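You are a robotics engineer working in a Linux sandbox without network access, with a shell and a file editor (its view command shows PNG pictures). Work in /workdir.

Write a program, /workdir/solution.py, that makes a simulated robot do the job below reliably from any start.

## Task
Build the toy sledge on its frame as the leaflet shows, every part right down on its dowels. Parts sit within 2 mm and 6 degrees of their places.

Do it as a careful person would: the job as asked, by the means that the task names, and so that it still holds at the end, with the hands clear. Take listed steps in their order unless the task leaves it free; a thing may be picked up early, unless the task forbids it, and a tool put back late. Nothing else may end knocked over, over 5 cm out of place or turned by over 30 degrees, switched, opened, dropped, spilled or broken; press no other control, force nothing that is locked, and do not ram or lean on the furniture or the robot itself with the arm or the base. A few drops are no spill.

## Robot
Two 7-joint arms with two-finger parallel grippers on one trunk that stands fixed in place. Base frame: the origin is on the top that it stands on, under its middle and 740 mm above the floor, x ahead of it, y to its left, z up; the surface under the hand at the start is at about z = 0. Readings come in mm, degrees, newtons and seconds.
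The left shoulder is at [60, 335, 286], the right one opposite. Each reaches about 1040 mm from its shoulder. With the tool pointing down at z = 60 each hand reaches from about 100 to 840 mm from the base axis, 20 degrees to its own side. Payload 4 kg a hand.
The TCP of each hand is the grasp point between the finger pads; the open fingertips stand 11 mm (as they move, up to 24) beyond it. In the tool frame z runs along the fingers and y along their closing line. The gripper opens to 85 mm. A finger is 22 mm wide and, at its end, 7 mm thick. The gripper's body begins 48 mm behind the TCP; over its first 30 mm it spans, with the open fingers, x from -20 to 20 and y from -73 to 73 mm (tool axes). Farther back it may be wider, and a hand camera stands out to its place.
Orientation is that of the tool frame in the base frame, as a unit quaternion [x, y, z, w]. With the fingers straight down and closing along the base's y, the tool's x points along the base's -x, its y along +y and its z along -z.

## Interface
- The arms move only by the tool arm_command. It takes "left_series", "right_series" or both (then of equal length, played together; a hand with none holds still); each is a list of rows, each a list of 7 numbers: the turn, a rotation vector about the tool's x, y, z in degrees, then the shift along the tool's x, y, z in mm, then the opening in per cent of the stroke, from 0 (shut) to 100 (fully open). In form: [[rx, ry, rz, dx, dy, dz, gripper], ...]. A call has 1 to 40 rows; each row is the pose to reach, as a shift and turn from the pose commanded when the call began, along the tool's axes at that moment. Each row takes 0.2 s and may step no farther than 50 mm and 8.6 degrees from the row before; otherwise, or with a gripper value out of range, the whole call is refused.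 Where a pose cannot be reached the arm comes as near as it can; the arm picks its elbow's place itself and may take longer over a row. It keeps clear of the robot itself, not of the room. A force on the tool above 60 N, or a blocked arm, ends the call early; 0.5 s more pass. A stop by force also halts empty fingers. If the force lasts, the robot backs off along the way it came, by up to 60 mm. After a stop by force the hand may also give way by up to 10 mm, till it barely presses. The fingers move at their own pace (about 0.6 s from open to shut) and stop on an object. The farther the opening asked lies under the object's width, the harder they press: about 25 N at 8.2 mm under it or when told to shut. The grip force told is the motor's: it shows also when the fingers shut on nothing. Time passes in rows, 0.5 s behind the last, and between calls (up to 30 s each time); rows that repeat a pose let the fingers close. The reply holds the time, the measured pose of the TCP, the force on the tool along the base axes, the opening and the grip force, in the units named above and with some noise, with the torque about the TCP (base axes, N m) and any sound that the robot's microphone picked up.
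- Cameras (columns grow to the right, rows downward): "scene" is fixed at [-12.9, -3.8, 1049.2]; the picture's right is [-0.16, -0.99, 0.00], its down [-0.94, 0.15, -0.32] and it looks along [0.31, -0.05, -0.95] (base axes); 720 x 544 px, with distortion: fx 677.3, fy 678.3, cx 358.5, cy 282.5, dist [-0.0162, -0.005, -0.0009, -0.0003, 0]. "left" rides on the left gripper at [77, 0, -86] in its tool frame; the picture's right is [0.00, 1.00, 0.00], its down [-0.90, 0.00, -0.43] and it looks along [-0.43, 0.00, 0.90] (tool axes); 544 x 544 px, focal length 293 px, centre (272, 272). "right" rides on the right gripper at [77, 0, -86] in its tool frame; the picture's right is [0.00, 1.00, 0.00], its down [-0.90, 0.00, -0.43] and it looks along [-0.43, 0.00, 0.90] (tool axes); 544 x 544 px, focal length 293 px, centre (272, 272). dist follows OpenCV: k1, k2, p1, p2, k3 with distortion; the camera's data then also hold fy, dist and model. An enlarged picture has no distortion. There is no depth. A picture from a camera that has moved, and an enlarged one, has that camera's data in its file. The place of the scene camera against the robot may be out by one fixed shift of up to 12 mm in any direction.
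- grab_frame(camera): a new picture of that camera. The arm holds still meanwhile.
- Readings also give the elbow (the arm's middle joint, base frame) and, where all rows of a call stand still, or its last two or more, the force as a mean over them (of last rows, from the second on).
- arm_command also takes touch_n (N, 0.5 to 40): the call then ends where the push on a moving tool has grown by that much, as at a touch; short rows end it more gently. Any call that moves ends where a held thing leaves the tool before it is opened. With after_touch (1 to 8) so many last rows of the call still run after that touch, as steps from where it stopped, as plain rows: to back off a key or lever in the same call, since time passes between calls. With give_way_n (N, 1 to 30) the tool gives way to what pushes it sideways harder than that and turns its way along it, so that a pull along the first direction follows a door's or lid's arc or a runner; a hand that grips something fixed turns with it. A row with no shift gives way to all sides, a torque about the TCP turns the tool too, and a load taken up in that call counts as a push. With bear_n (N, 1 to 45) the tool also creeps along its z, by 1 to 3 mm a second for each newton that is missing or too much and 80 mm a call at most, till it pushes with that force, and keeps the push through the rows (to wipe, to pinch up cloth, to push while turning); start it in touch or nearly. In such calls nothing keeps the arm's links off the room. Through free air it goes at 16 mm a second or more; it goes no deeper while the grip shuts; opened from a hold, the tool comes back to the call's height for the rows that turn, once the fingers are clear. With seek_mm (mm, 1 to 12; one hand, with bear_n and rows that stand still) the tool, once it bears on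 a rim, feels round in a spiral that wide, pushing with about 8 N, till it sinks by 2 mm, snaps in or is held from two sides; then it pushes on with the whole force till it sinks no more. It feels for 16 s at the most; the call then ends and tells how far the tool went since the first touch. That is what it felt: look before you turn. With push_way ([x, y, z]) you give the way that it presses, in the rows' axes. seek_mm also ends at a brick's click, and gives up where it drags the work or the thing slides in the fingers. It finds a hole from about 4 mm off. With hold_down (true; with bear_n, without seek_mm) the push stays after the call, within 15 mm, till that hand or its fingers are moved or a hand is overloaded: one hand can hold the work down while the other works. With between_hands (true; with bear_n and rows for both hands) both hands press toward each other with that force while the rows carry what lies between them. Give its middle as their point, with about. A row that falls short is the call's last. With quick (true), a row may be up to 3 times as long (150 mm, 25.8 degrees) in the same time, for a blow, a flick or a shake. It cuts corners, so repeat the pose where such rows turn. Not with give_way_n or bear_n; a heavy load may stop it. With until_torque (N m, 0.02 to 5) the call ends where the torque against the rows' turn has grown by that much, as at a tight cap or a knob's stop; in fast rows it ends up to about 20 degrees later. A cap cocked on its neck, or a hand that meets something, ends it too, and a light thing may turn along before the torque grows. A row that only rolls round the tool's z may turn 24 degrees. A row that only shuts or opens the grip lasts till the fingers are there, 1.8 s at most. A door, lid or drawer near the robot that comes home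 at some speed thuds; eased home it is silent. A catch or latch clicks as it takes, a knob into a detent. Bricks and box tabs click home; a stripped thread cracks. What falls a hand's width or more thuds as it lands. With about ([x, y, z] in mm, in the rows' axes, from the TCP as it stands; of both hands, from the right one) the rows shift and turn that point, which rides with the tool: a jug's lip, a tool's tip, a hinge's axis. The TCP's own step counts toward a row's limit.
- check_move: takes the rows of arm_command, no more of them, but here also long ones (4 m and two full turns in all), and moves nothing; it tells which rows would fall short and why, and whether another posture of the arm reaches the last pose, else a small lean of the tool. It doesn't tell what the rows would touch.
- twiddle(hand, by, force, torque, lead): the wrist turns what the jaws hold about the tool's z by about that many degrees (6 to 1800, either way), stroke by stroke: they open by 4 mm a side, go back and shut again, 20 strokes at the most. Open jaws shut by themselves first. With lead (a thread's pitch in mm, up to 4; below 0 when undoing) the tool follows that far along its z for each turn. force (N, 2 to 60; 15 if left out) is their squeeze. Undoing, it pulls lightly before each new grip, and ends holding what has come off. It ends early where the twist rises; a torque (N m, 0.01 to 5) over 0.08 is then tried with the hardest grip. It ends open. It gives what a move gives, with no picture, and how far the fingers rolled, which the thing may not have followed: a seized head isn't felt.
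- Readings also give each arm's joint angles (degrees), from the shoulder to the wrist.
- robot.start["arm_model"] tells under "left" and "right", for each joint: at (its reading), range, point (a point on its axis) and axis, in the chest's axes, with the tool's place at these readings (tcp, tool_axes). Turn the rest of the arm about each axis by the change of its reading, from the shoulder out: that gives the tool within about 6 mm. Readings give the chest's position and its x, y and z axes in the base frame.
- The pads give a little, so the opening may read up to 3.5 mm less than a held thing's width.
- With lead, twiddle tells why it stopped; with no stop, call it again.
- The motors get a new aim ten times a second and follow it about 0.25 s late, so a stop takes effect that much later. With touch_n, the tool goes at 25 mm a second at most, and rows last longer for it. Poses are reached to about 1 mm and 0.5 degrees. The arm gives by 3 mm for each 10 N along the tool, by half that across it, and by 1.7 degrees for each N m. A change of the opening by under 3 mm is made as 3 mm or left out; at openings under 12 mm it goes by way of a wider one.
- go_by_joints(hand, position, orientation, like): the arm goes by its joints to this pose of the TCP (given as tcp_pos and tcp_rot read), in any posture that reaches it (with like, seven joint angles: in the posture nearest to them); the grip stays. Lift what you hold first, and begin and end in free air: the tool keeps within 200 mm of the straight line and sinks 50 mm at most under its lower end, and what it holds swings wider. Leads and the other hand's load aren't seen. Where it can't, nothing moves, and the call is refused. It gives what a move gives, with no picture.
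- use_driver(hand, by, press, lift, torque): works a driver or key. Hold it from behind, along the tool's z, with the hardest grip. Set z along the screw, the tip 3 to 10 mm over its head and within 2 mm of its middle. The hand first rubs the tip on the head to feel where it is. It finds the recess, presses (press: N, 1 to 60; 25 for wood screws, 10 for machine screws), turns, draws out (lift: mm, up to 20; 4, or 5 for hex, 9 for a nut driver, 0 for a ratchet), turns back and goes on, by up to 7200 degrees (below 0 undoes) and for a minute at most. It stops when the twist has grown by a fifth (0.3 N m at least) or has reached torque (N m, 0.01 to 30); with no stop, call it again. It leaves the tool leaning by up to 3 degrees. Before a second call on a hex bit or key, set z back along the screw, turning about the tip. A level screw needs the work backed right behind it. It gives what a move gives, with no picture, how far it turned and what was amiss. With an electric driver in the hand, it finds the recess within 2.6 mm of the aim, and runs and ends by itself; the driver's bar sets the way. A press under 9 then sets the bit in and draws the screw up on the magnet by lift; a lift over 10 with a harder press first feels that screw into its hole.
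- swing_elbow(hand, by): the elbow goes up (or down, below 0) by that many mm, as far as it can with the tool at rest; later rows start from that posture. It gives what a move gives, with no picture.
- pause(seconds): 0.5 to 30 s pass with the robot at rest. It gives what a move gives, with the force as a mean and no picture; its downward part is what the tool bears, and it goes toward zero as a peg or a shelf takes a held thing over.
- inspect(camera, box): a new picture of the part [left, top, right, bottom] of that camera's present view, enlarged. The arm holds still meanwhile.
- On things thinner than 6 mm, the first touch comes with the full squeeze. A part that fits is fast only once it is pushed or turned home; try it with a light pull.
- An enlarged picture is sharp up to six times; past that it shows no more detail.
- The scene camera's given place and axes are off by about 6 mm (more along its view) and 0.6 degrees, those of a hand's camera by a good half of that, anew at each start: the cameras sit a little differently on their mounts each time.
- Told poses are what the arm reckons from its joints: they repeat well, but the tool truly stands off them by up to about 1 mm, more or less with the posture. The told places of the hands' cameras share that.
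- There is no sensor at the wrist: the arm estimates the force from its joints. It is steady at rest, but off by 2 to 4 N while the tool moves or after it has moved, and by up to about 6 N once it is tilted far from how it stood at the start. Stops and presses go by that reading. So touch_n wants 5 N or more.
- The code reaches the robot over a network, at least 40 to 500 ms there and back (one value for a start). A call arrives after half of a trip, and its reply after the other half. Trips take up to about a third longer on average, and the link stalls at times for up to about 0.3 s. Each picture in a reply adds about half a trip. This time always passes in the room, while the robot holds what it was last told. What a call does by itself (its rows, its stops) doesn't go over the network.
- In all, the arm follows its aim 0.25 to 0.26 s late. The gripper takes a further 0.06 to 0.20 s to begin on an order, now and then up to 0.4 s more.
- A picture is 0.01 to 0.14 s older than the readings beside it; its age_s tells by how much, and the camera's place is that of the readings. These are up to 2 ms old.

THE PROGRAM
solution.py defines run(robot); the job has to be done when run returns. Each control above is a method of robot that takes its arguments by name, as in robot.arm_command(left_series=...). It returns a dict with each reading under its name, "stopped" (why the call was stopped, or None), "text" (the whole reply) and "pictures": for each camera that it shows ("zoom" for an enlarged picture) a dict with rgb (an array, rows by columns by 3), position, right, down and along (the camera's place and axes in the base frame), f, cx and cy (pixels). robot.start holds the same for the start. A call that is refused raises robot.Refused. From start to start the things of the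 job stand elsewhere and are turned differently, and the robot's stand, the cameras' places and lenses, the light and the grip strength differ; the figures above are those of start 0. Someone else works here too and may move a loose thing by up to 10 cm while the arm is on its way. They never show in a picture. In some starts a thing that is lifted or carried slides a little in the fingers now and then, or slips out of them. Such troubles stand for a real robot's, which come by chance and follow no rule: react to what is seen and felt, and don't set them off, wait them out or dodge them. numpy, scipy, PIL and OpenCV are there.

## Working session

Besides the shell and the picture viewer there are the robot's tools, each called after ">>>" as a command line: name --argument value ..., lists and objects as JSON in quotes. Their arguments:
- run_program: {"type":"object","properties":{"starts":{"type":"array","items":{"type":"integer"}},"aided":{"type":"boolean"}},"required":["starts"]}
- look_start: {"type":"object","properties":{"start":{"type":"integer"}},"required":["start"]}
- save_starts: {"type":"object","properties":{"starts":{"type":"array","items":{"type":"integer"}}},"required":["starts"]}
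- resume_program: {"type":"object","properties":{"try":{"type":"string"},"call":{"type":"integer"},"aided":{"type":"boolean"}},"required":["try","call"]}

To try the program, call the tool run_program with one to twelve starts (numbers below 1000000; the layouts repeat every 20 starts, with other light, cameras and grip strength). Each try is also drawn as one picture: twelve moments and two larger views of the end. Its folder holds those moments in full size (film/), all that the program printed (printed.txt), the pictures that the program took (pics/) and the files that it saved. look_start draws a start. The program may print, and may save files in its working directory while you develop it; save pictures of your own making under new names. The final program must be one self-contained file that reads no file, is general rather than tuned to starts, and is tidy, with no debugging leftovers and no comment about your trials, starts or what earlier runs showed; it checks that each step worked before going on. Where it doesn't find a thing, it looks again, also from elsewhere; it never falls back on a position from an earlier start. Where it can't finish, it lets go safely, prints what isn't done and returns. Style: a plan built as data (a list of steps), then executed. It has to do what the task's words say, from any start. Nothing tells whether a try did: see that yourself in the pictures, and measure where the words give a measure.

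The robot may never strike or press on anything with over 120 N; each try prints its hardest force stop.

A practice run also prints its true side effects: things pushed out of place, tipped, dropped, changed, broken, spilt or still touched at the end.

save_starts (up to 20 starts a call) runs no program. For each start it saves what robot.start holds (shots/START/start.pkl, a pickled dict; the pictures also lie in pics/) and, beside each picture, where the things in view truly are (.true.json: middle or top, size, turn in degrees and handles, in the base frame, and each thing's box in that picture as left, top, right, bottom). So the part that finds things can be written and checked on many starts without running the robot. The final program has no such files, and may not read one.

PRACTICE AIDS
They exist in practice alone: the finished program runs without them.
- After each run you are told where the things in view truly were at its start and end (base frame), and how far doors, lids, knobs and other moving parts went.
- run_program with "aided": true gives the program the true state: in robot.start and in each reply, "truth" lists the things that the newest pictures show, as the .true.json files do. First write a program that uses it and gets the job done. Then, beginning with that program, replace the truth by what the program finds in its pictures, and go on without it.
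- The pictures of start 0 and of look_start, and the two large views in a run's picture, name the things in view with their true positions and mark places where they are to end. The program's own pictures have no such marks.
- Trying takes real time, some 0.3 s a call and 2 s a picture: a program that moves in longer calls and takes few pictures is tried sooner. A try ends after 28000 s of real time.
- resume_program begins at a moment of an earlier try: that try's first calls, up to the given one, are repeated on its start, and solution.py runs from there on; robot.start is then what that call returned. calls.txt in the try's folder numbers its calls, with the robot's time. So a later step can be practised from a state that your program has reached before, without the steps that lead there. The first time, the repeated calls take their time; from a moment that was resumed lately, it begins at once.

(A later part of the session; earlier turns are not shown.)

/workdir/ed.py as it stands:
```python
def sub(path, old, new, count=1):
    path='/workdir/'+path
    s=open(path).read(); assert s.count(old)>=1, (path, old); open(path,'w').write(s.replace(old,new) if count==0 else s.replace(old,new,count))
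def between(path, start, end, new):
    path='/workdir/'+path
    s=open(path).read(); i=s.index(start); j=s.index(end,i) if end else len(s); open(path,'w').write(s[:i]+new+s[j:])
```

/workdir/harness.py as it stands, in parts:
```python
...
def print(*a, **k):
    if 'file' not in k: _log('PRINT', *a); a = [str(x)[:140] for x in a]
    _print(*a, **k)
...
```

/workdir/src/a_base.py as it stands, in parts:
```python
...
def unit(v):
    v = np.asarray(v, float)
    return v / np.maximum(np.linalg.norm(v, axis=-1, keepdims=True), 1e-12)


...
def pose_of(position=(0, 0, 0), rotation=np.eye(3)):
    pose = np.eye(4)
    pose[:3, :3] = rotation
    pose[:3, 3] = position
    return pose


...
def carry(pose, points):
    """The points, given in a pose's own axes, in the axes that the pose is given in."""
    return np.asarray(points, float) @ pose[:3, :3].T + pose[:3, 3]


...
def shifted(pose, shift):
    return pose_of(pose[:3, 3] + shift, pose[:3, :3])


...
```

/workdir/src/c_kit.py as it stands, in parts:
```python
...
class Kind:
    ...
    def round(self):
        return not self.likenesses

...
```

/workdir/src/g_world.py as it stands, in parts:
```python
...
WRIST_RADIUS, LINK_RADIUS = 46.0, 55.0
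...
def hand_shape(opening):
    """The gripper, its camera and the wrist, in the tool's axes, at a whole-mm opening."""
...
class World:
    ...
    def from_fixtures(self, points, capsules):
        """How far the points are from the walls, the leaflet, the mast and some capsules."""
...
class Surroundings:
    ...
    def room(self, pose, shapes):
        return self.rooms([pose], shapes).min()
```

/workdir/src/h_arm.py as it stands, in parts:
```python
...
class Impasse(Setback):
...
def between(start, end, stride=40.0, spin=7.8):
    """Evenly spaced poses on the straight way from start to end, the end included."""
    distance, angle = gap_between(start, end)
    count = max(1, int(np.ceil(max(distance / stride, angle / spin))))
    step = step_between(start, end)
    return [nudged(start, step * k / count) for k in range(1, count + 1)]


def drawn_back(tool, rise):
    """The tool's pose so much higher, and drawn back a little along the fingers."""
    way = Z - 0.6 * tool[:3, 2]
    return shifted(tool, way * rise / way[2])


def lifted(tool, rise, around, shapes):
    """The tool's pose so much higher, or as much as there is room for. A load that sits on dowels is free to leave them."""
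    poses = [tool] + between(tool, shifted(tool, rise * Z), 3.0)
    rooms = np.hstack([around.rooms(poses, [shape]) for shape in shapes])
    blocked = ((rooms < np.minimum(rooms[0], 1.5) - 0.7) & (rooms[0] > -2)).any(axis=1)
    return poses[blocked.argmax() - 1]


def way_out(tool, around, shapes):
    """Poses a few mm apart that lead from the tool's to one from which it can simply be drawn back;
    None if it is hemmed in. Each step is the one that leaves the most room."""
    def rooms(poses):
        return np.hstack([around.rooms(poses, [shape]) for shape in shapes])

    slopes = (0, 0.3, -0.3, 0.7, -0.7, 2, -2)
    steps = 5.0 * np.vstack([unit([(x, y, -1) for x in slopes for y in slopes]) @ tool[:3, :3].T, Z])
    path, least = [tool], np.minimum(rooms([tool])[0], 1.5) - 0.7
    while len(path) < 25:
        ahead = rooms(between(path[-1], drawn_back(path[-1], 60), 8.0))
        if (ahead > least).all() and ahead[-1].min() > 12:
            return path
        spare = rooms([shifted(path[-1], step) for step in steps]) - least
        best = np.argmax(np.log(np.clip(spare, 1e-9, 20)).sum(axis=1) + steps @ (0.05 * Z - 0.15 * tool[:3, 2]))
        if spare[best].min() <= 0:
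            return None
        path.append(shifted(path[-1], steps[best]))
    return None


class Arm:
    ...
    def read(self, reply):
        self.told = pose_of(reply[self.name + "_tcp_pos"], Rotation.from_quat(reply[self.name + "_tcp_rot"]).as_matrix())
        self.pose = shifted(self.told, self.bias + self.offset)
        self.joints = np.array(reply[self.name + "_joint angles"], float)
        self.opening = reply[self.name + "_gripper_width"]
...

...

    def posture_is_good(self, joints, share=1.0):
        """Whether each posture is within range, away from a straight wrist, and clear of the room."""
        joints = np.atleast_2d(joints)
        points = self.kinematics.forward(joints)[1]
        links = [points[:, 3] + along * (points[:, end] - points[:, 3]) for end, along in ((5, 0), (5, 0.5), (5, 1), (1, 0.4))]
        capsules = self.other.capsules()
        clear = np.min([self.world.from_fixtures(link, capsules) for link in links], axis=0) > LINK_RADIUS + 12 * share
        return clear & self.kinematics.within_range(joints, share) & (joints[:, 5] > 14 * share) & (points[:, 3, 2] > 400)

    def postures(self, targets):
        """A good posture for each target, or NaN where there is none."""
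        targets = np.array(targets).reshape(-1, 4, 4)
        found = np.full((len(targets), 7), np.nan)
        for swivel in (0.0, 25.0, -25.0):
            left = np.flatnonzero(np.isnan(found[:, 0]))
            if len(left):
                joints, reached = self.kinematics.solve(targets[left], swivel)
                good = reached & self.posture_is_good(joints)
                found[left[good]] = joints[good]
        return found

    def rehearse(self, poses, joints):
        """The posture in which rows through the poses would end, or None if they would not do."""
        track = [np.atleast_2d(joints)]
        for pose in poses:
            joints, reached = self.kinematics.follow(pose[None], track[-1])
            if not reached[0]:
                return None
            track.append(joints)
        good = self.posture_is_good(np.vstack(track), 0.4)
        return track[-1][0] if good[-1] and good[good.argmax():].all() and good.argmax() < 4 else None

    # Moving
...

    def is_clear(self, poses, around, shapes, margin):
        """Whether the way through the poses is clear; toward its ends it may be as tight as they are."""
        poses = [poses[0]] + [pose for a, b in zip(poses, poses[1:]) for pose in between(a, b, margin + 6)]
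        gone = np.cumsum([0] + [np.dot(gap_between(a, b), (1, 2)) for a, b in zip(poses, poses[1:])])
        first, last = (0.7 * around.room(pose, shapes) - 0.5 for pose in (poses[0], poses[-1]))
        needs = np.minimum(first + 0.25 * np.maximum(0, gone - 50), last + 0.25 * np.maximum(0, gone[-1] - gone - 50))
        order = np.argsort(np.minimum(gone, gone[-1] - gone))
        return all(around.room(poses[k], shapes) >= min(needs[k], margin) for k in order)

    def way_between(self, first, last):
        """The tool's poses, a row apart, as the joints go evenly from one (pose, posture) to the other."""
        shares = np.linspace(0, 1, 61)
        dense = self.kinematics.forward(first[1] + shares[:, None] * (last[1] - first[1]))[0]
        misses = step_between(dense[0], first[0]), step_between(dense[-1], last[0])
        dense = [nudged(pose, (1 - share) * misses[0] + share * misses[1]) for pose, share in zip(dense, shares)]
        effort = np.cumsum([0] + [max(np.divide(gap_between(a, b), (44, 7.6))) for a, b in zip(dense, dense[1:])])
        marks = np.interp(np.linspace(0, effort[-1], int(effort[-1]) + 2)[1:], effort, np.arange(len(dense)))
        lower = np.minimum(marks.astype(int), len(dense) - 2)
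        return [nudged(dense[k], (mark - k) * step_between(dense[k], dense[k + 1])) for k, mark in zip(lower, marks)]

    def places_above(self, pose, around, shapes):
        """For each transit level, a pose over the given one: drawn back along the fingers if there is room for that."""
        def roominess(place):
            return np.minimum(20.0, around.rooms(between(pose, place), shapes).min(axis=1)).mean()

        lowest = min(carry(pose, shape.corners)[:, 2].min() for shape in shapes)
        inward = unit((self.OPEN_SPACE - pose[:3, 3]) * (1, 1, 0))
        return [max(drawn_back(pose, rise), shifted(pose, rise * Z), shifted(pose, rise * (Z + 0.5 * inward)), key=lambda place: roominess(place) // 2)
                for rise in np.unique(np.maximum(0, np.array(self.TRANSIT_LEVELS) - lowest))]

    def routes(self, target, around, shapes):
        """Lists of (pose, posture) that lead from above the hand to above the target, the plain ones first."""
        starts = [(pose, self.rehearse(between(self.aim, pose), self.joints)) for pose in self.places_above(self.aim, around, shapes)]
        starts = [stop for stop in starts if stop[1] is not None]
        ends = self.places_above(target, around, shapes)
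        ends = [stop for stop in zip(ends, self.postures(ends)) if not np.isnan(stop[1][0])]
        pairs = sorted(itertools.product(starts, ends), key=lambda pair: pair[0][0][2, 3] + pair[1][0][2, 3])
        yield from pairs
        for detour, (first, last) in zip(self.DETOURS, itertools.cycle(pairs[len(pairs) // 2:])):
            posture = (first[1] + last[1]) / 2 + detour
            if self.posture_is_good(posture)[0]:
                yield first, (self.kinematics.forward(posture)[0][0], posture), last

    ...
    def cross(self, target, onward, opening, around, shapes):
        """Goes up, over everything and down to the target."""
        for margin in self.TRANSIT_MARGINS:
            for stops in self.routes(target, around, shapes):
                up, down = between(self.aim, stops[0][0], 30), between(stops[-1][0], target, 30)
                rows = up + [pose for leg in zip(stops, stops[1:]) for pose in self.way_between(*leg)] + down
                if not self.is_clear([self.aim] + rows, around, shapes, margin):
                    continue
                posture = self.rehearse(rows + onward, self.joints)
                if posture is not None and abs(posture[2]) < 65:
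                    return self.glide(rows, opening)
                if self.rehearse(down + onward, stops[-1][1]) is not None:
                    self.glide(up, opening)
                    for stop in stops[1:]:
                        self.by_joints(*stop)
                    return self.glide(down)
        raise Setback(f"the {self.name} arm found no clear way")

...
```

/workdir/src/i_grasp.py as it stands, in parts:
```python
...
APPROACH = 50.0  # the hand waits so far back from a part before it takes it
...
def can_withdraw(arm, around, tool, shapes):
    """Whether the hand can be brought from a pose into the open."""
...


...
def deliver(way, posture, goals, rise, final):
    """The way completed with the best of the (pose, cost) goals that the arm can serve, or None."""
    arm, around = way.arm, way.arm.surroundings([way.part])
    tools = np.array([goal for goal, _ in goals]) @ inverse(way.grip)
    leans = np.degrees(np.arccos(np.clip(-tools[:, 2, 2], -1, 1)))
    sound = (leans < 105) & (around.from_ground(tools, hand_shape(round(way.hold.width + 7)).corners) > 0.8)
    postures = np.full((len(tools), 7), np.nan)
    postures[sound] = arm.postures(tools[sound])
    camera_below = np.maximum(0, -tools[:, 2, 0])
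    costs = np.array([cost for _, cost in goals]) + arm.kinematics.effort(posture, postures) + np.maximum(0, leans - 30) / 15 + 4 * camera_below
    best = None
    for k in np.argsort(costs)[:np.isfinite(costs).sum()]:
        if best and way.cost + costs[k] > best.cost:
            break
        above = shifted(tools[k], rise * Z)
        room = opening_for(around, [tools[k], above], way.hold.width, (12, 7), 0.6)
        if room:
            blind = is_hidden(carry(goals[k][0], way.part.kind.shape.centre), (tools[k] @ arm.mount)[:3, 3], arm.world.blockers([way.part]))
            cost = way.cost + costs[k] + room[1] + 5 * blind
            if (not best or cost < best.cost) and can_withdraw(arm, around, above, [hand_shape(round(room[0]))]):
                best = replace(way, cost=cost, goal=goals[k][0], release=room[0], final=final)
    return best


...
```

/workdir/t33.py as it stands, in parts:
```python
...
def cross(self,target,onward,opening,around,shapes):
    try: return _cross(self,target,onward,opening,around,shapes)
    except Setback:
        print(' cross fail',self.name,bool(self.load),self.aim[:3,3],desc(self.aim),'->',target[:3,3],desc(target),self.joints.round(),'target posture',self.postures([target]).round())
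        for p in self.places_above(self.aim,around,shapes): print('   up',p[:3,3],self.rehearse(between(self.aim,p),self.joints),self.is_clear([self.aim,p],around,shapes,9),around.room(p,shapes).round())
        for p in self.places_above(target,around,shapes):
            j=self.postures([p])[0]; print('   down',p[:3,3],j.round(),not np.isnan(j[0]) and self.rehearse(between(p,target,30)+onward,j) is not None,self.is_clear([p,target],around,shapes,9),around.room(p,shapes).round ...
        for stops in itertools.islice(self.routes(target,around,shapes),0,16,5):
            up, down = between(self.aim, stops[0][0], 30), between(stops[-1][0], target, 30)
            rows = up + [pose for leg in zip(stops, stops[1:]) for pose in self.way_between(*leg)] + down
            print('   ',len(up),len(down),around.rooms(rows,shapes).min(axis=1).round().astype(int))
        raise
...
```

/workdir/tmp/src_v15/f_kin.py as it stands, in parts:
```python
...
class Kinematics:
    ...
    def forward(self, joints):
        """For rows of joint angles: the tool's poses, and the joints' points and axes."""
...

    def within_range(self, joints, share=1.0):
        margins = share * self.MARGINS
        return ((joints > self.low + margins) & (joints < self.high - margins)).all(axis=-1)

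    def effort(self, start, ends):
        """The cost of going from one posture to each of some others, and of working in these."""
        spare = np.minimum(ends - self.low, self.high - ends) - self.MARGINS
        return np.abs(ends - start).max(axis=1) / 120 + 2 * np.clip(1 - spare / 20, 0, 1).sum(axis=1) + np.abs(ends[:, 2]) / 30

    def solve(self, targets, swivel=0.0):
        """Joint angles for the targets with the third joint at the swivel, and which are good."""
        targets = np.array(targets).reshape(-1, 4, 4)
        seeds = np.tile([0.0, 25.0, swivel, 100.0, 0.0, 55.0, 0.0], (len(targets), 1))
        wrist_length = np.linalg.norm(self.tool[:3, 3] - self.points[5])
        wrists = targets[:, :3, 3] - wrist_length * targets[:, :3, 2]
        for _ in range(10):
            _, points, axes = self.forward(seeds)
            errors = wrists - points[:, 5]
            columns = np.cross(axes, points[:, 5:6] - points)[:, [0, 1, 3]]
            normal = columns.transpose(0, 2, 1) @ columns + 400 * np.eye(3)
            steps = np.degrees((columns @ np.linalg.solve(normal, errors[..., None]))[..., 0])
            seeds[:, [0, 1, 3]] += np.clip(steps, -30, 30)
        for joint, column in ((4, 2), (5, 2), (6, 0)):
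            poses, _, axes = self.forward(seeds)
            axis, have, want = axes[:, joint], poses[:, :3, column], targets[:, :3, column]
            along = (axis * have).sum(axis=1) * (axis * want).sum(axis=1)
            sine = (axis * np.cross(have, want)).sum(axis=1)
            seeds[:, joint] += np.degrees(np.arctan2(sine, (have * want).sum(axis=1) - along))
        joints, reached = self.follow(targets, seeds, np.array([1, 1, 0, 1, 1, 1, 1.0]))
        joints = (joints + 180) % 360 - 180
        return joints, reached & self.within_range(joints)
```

```bash
cd /workdir; python3 - <<'EOF'
from ed import *
p='src/h_arm.py'
s=open('/workdir/'+p).read()
i=s.index('    def is_clear(self'); j=s.index('    def way_between(')
body=s[i:j]
between(p,'    def is_clear(self','    def way_between(','')
free=''.join(l[4:] if l.startswith('    ') else l for l in body.splitlines(True)).replace('self, ','')
sub(p,'def lifted(',free+'\ndef lifted(')
sub(p,'self.is_clear(','is_clear(',0)
sub(p,'''        ahead = rooms(between(path[-1], drawn_back(path[-1], 60), 8.0))
        if (ahead > least).all() and ahead[-1].min() > 12:
            return path
''','''        back = drawn_back(path[-1], 60)
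        if around.room(back, shapes) > 12 and is_clear([path[-1], back], around, shapes, 4.0):
            return path
''')
EOF
sed -i 's/self.is_clear/is_clear/g' t33.py; python3 t33.py "[59,35,45,53,65]" | cut -c1-200
```

```text
ok   59 L15 moved side rail [ 322. -105.] loc[132. -42.] tilt 0 | r11 170/0>90/0 6s
 cross fail right False [311.9  100.71 103.74] 164/75 -> [ 360.1 -440.1  270. ] 164/0 [ 102.   65.   13.   91.   59.   76. -153.] target posture [[-20.   4.   0. 109.  -0.  66.   5.]]
   up [301.26 103.56 125.47] None True 27.0
   up [281.7  108.8  165.47] None True 27.0
   up [254.8  116.01 220.47] None True 27.0
   up [203.44 129.77 325.47] None True 27.0
   down [ 360.1 -440.1  270. ] [-20.   4.   0. 109.  -0.  66.   5.] True True 27.0
   down [ 360.1  -440.1   313.98] [-20.   2.   0. 103.  -0.  75.   5.] True True 27.0
 cross fail right False [311.9  100.71 103.74] 164/75 -> [ 360.1 -440.1  270. ] 180/0 [ 102.   65.   13.   91.   59.   76. -153.] target posture [[-20.   4.   0. 109.  -0.  66.  20.]]
   up [301.26 103.56 125.47] None True 27.0
   up [281.7  108.8  165.47] None True 27.0
   up [254.8  116.01 220.47] None True 27.0
   up [203.44 129.77 325.47] None True 27.0
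   down [ 360.1 -440.1  270. ] [-20.   4.   0. 109.  -0.  66.  20.] True True 27.0
   down [ 360.1  -440.1   313.98] [-20.   2.   0. 103.  -0.  75.  20.] True True 27.0
 cross fail right False [311.9  100.71 103.74] 164/75 -> [ 360.1 -440.1  270. ] -89/0 [ 102.   65.   13.   91.   59.   76. -153.] target posture [[-20.   4.   0. 109.  -0.  66. 110.]]
   up [301.26 103.56 125.47] None True 27.0
   up [281.7  108.8  165.47] None True 27.0
   up [254.8  116.01 220.47] None True 27.0
   up [203.44 129.77 325.47] None True 27.0
   down [ 360.1 -440.1  270. ] [-20.   4.   0. 109.  -0.  66. 110.] True True 27.0
   down [ 360.1  -440.1   313.98] [-20.   2.   0. 103.  -0.  75. 110.] True True 27.0
 cross fail right False [311.9  100.71 103.74] 164/75 -> [ 320.1 -440.1  270. ] 164/0 [ 102.   65.   13.   91.   59.   76. -153.] target posture [[-23.  -1.   0. 115.  -0.  66.   8.]]
   up [301.26 103.56 125.47] None True 27.0
   up [281.7  108.8  165.47] None True 27.0
   up [254.8  116.01 220.47] None True 27.0
   up [203.44 129.77 325.47] None True 27.0
   down [ 320.1 -440.1  270. ] [-23.  -1.   0. 115.  -0.  66.   8.] True True 27.0
   down [ 320.1  -440.1   313.98] [-23.  -3.   0. 108.  -0.  75.   8.] True True 27.0
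 cross fail right False [311.9  100.71 103.74] 164/75 -> [ 320.1 -440.1  270. ] 180/0 [ 102.   65.   13.   91.   59.   76. -153.] target posture [[-23.  -1.   0. 115.  -0.  66.  23.]]
   up [301.26 103.56 125.47] None True 27.0
   up [281.7  108.8  165.47] None True 27.0
   up [254.8  116.01 220.47] None True 27.0
   up [203.44 129.77 325.47] None True 27.0
   down [ 320.1 -440.1  270. ] [-23.  -1.   0. 115.  -0.  66.  23.] True True 27.0
   down [ 320.1  -440.1   313.98] [-23.  -3.   0. 108.  -0.  75.  23.] True True 27.0
 cross fail right False [311.9  100.71 103.74] 164/75 -> [ 320.1 -440.1  270. ] -89/0 [ 102.   65.   13.   91.   59.   76. -153.] target posture [[-23.  -1.   0. 115.  -0.  66. 113.]]
   up [301.26 103.56 125.47] None True 27.0
   up [281.7  108.8  165.47] None True 27.0
   up [254.8  116.01 220.47] None True 27.0
   up [203.44 129.77 325.47] None True 27.0
   down [ 320.1 -440.1  270. ] [-23.  -1.   0. 115.  -0.  66. 113.] True True 27.0
   down [ 320.1  -440.1   313.98] [-23.  -3.   0. 108.  -0.  75. 113.] True True 27.0
FAIL 35 L2 dropped post [339. -20.] loc[ 47. -75.] tilt 90 | r12 -179/-14>164/75 | !found no place to wait 47s
ok   45 L18 dropped post [349. -89.] loc[ 66. -65.] tilt 90 | relay l36 -136/29>-106/29 | l11 -106/-29>-165/60 102s
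ok   53 L15 dropped white slat [339. 175.] loc[-148.  -25.] tilt 89 | relay l25 -141/0>-111/-40 | l4 -111/0>-89/0 12s
ok   65 L3 dropped white slat [250. 165.] loc[-138. -114.] tilt 89 | relay r26 -95/0>-155/40 | r2 -155/0>-89/0 12s
```

```bash
cd /workdir; python3 - <<'EOF'
from ed import *
p='src/h_arm.py'
between(p,'    def posture_is_good(','    def postures(','''    def leeway(self, joints):
        """How far each posture is from the joints' ends, a straight wrist, a low elbow and the room; 1 is ample."""
        joints = np.atleast_2d(joints)
        points = self.kinematics.forward(joints)[1]
        links = [points[:, 3] + along * (points[:, end] - points[:, 3]) for end, along in ((5, 0), (5, 0.5), (5, 1), (1, 0.4))]
        capsules = self.other.capsules()
        clear = np.min([self.world.from_fixtures(link, capsules) for link in links], axis=0) - LINK_RADIUS
        return np.min([clear / 12, self.kinematics.leeway(joints), joints[:, 5] / 14, (points[:, 3, 2] - 380) / 20], axis=0)

''')
sub(p,'good = reached & self.posture_is_good(joints)','good = reached & (self.leeway(joints) > 1)')
sub(p,'''        good = self.posture_is_good(np.vstack(track), 0.4)
        return track[-1][0] if good[-1] and good[good.argmax():].all() and good.argmax() < 4 else None
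''','''        leeways = self.leeway(np.vstack(track))
        return track[-1][0] if leeways.min() > min(0.4, leeways[0] - 0.1) and leeways[-1] >= min(0.4, leeways[0]) else None
''')
sub(p,'if self.posture_is_good(posture)[0]:','if self.leeway(posture)[0] > 1:')
between(p,'    def places_above(','        pairs = sorted(itertools.product(starts, ends)','''    def stops_above(self, pose, around, shapes, posture_at):
        """For each transit level, a (pose, posture) over the given pose: drawn back along the fingers if there is room for that."""
        def tightness(place):
            return np.maximum(0, 20 - around.rooms(between(pose, place), shapes).min(axis=1)).mean() // 2

        lowest = min(carry(pose, shape.corners)[:, 2].min() for shape in shapes)
        inward = unit((self.OPEN_SPACE - pose[:3, 3]) * (1, 1, 0))
        for rise in np.unique(np.maximum(0, np.array(self.TRANSIT_LEVELS) - lowest)):
            for place in sorted([drawn_back(pose, rise), shifted(pose, rise * Z), shifted(pose, rise * (Z + 0.5 * inward))], key=tightness):
                posture = posture_at(place)
                if posture is not None and not np.isnan(posture[0]):
                    yield place, posture
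                    break

    def routes(self, target, around, shapes):
        """Lists of (pose, posture) that lead from above the hand to above the target, the plain ones first."""
        starts = self.stops_above(self.aim, around, shapes, lambda place: self.rehearse(between(self.aim, place), self.joints))
        ends = self.stops_above(target, around, shapes, lambda place: self.postures([place])[0])
''')
sub(p,'''        for margin in self.TRANSIT_MARGINS:
            for stops in self.routes(target, around, shapes):''','''        routes = list(self.routes(target, around, shapes))
        for margin in self.TRANSIT_MARGINS:
            for stops in routes:''')
p='src/f_kin.py'
between(p,'    def within_range(','    def effort(','''    def leeway(self, joints):
        """How far each posture is from the joints' ends, in units of their margins."""
        return (np.minimum(joints - self.low, self.high - joints) / self.MARGINS).min(axis=-1)

''')
sub(p,'reached & self.within_range(joints)','reached & (self.leeway(joints) > 1)')
# release: make sure that the hand can go back
p='src/i_grasp.py'
sub(p,'''            if (not best or cost < best.cost) and can_withdraw(arm, around, above, [hand_shape(round(room[0]))]):''','''            shapes, back = [hand_shape(round(room[0]))], tools[k] @ pose_of((0, 0, -APPROACH))
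            if (not best or cost < best.cost) and all(can_withdraw(arm, around, pose, shapes) for pose in (above, back)):''')
EOF
python3 - <<'EOF'
s=open('/workdir/t33.py').read()
i=s.index("        for p in self.places_above(self.aim"); j=s.index("        for stops in itertools.islice")
s=s[:i]+"""        print('   leeway',self.leeway(self.joints),'starts',[(p[:3,3].round(),is_clear([self.aim,p],around,shapes,9)) for p,_ in self.stops_above(self.aim, around, shapes, lambda place: self.rehearse(between(self.aim, place), self.joints))])
        print('   ends',[(p[:3,3].round(),self.rehearse(between(p,target,30)+onward,j) is not None,is_clear([p,target],around,shapes,9)) for p,j in self.stops_above(target, around, shapes, lambda place: self.postures([place])[0])])
"""+s[j:]
open('/workdir/t33.py','w').write(s)
EOF
grep -n "posture_is_good\|within_range" src/*.py harness.py; (nohup python3 t33.py "[35]+list(range(80,400,2))" > tmp/t30a.txt 2>&1 &) ; (nohup python3 t33.py "range(81,400,2)" > tmp/t30b.txt 2>&1 &); sleep 570; cat tmp/t30a.txt tmp/t30b.txt | grep -v "^ok" | cut -c1-220;  cat tmp/t30a.txt tmp/t30b.txt | grep -c "^ok"
```

```text
Traceback (most recent call last):
  File "/workdir/t33.py", line 17, in <module>
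    exec(src[src.index("if __name__"):])
    ~~~~^^^^^^^^^^^^^^^^^^^^^^^^^^^^^^^^
  File "<string>", line 3, in <module>
  File "<string>", line 14, in case
ValueError: min() iterable argument is empty
 cross fail left True [ 343.08 -222.6    55.99] -117/0 -> [339.06 235.6   58.53] 122/40 [  59.   56.   -8.   64.    7.   60. -130.] target posture [[ -2.  47.   0. 106. -21.  65.  75.]]
   leeway [3.78] starts [(array([ 343., -223.,  125.]), False), (array([ 343., -223.,  165.]), False), (array([ 343., -223.,  220.]), False), (array([ 343., -223.,  325.]), False)]
   ends [(array([353., 244., 120.]), True, True), (array([362., 250., 160.]), True, True), (array([374., 258., 215.]), True, True), (array([398., 273., 320.]), True, True)]
    3 3 [  8  10  25  10   6  -2   1  -5  -8 -11 -12 -10   2  19  24  27  27  27  27  27  27  27  27  20]
    6 3 [ 8 15 27 27 27 27 27 27 25 13 11  3 -3 -4 -1 15 22 27 27 27 27 27 27 27 27 27 20]
    9 3 [ 8 19 27 27 27 27 27 27 27 27 27 27 27 27 27 27 27 27 18 26 27 27 27 27 27 27 27 27 27 20]
    9 10 [ 8 19 27 27 27 27 27 27 27 27 27 27 27 27 27 27 27 27 27 27 27 27 27 27 27 27 27 27 27 27 27 27 27 27 27 27 20]
FAIL 123 L0 dropped side rail [ 343. -223.] loc[200. -71.] tilt 89 | relay l26 -117/0>122/40 | !arm found no clear way 29s
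32
```

```bash
cd /workdir; pgrep -af t33.py; tail -n 30 tmp/t30b.txt; wc -l src/*.py; cat build.sh; cat ed.py
```

```text
ok   91 L14 dropped post [ 280. -160.] loc[ 87. -84.] tilt 90 | relay l29 159/15>69/15 | l9 158/-39>-134/50 56s
ok   93 L19 dropped knob [437.  43.] loc[134.  23.] tilt 147 | relay l25 -90/14>-120/14 | relay r32 0/14>-57/-43 | r9 -67/14>105/-73 81s
ok   95 L8 dropped post [ 305. -151.] loc[ 128. -109.] tilt 90 | r13 105/-14>135/75 32s
ok   97 L2 moved side rail [ 416. -313.] loc[340.   2.] tilt 0 | r1 69/0>90/0 4s
ok   99 L19 dropped post [339.  50.] loc[127. -75.] tilt 90 | relay r31 -4/-15>-64/-15 | r10 -154/-29>164/60 42s
ok   101 L6 moved knob [ 368. -285.] loc[312.   4.] tilt 0 | r1 90/14>102/14 5s
ok   103 L11 moved post [ 167. -140.] loc[ 167. -197.] tilt 0 | r3 90/14>156/14 5s
ok   105 L5 dropped side rail [ 448. -125.] loc[202.  34.] tilt 89 | relay l26 -115/0>154/40 | l2 154/0>90/0 21s
ok   107 L2 dropped side rail [ 455. -178.] loc[205.  41.] tilt 0 | r1 103/0>90/0 4s
ok   109 L11 moved post [ 253. -267.] loc[ 294. -111.] tilt 0 | r3 44/14>119/14 4s
ok   111 L9 dropped red slat [436. 180.] loc[-203.   22.] tilt 0 | l4 -111/0>-90/0 5s
ok   113 L5 dropped white slat [296. 105.] loc[ -28. -118.] tilt 0 | l1 -122/0>-90/0 4s
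ok   115 L12 dropped side rail [ 368. -167.] loc[144. -46.] tilt 0 | r6 142/0>90/0 7s
ok   117 L2 moved knob [ 403. -186.] loc[213. -11.] tilt 0 | r1 90/14>87/14 6s
ok   119 L8 moved knob [ 467. -472.] loc[449.  53.] tilt 0 | r1 74/14>95/14 5s
ok   121 L5 dropped side rail [479.  77.] loc[-0. 65.] tilt 89 | relay l42 90/50>90/50 | relay l24 90/0>-149/40 | l2 -149/0>90/0 50s
 cross fail left True [ 343.08 -222.6    55.99] -117/0 -> [339.06 235.6   58.53] 122/40 [  59.   56.   -8.   64.    7.   60. -130.] target posture [[ -2.  47.   0. 106. -21.  65.  75.]]
   leeway [3.78] starts [(array([ 343., -223.,  125.]), False), (array([ 343., -223.,  165.]), False), (array([ 343., -223.,  220.]), False), (array([ 343., -223.,  325.]), False)]
   ends [(array([353., 244., 120.]), True, True), (array([362., 250., 160.]), True, True), (array([374., 258., 215.]), True, True), (array([398., 273., 320.]), True, True)]
    3 3 [  8  10  25  10   6  -2   1  -5  -8 -11 -12 -10   2  19  24  27  27  27  27  27  27  27  27  20]
    6 3 [ 8 15 27 27 27 27 27 27 25 13 11  3 -3 -4 -1 15 22 27 27 27 27 27 27 27 27 27 20]
    9 3 [ 8 19 27 27 27 27 27 27 27 27 27 27 27 27 27 27 27 27 18 26 27 27 27 27 27 27 27 27 27 20]
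    9 10 [ 8 19 27 27 27 27 27 27 27 27 27 27 27 27 27 27 27 27 27 27 27 27 27 27 27 27 27 27 27 27 27 27 27 27 27 27 20]
FAIL 123 L0 dropped side rail [ 343. -223.] loc[200. -71.] tilt 89 | relay l26 -117/0>122/40 | !arm found no clear way 29s
ok   125 L9 dropped knob [ 475. -117.] loc[94. 61.] tilt 147 | relay r26 180/-14>120/-14 | relay r21 -152/-29>-62/50 | r6 -62/0>-75/66 52s
ok   127 L10 dropped white slat [382. 245.] loc[-168.  -32.] tilt 89 | relay l23 161/0>-138/40 | l2 -138/0>-89/0 11s
ok   129 L11 moved post [ 205. -301.] loc[ 328. -159.] tilt 0 | r5 44/29>147/29 24s
ok   131 L9 moved side rail [ 412. -266.] loc[243.  -2.] tilt 0 | r1 97/0>90/0 4s
ok   133 L10 moved knob [ 517. -226.] loc[303. 103.] tilt 0 | r1 -135/14>-79/14 6s
ok   135 L9 dropped post [ 231. -178.] loc[ 155. -183.] tilt 0 | r3 74/14>116/14 4s
   100 src/a_base.py
   115 src/b_shapes.py
   145 src/c_kit.py
   289 src/d_fit.py
   217 src/e_find.py
    84 src/f_kin.py
   203 src/g_world.py
   410 src/h_arm.py
   206 src/i_grasp.py
   226 src/j_look.py
   328 src/k_job.py
  2323 total
#!/bin/sh
# ./build.sh [dev]
cd /workdir
if [ "$1" = dev ]; then cat src/*.py harness.py $2 > solution.py; else cat src/*.py > solution.py; fi
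python3 -c "import ast;ast.parse(open('/workdir/solution.py').read())" && (python3 -m pyflakes solution.py 2>/dev/null; wc -l solution.py)
def sub(path, old, new, count=1):
    path='/workdir/'+path
    s=open(path).read(); assert s.count(old)>=1, (path, old); open(path,'w').write(s.replace(old,new) if count==0 else s.replace(old,new,count))
def between(path, start, end, new):
    path='/workdir/'+path
    s=open(path).read(); i=s.index(start); j=s.index(end,i) if end else len(s); open(path,'w').write(s[:i]+new+s[j:])
```

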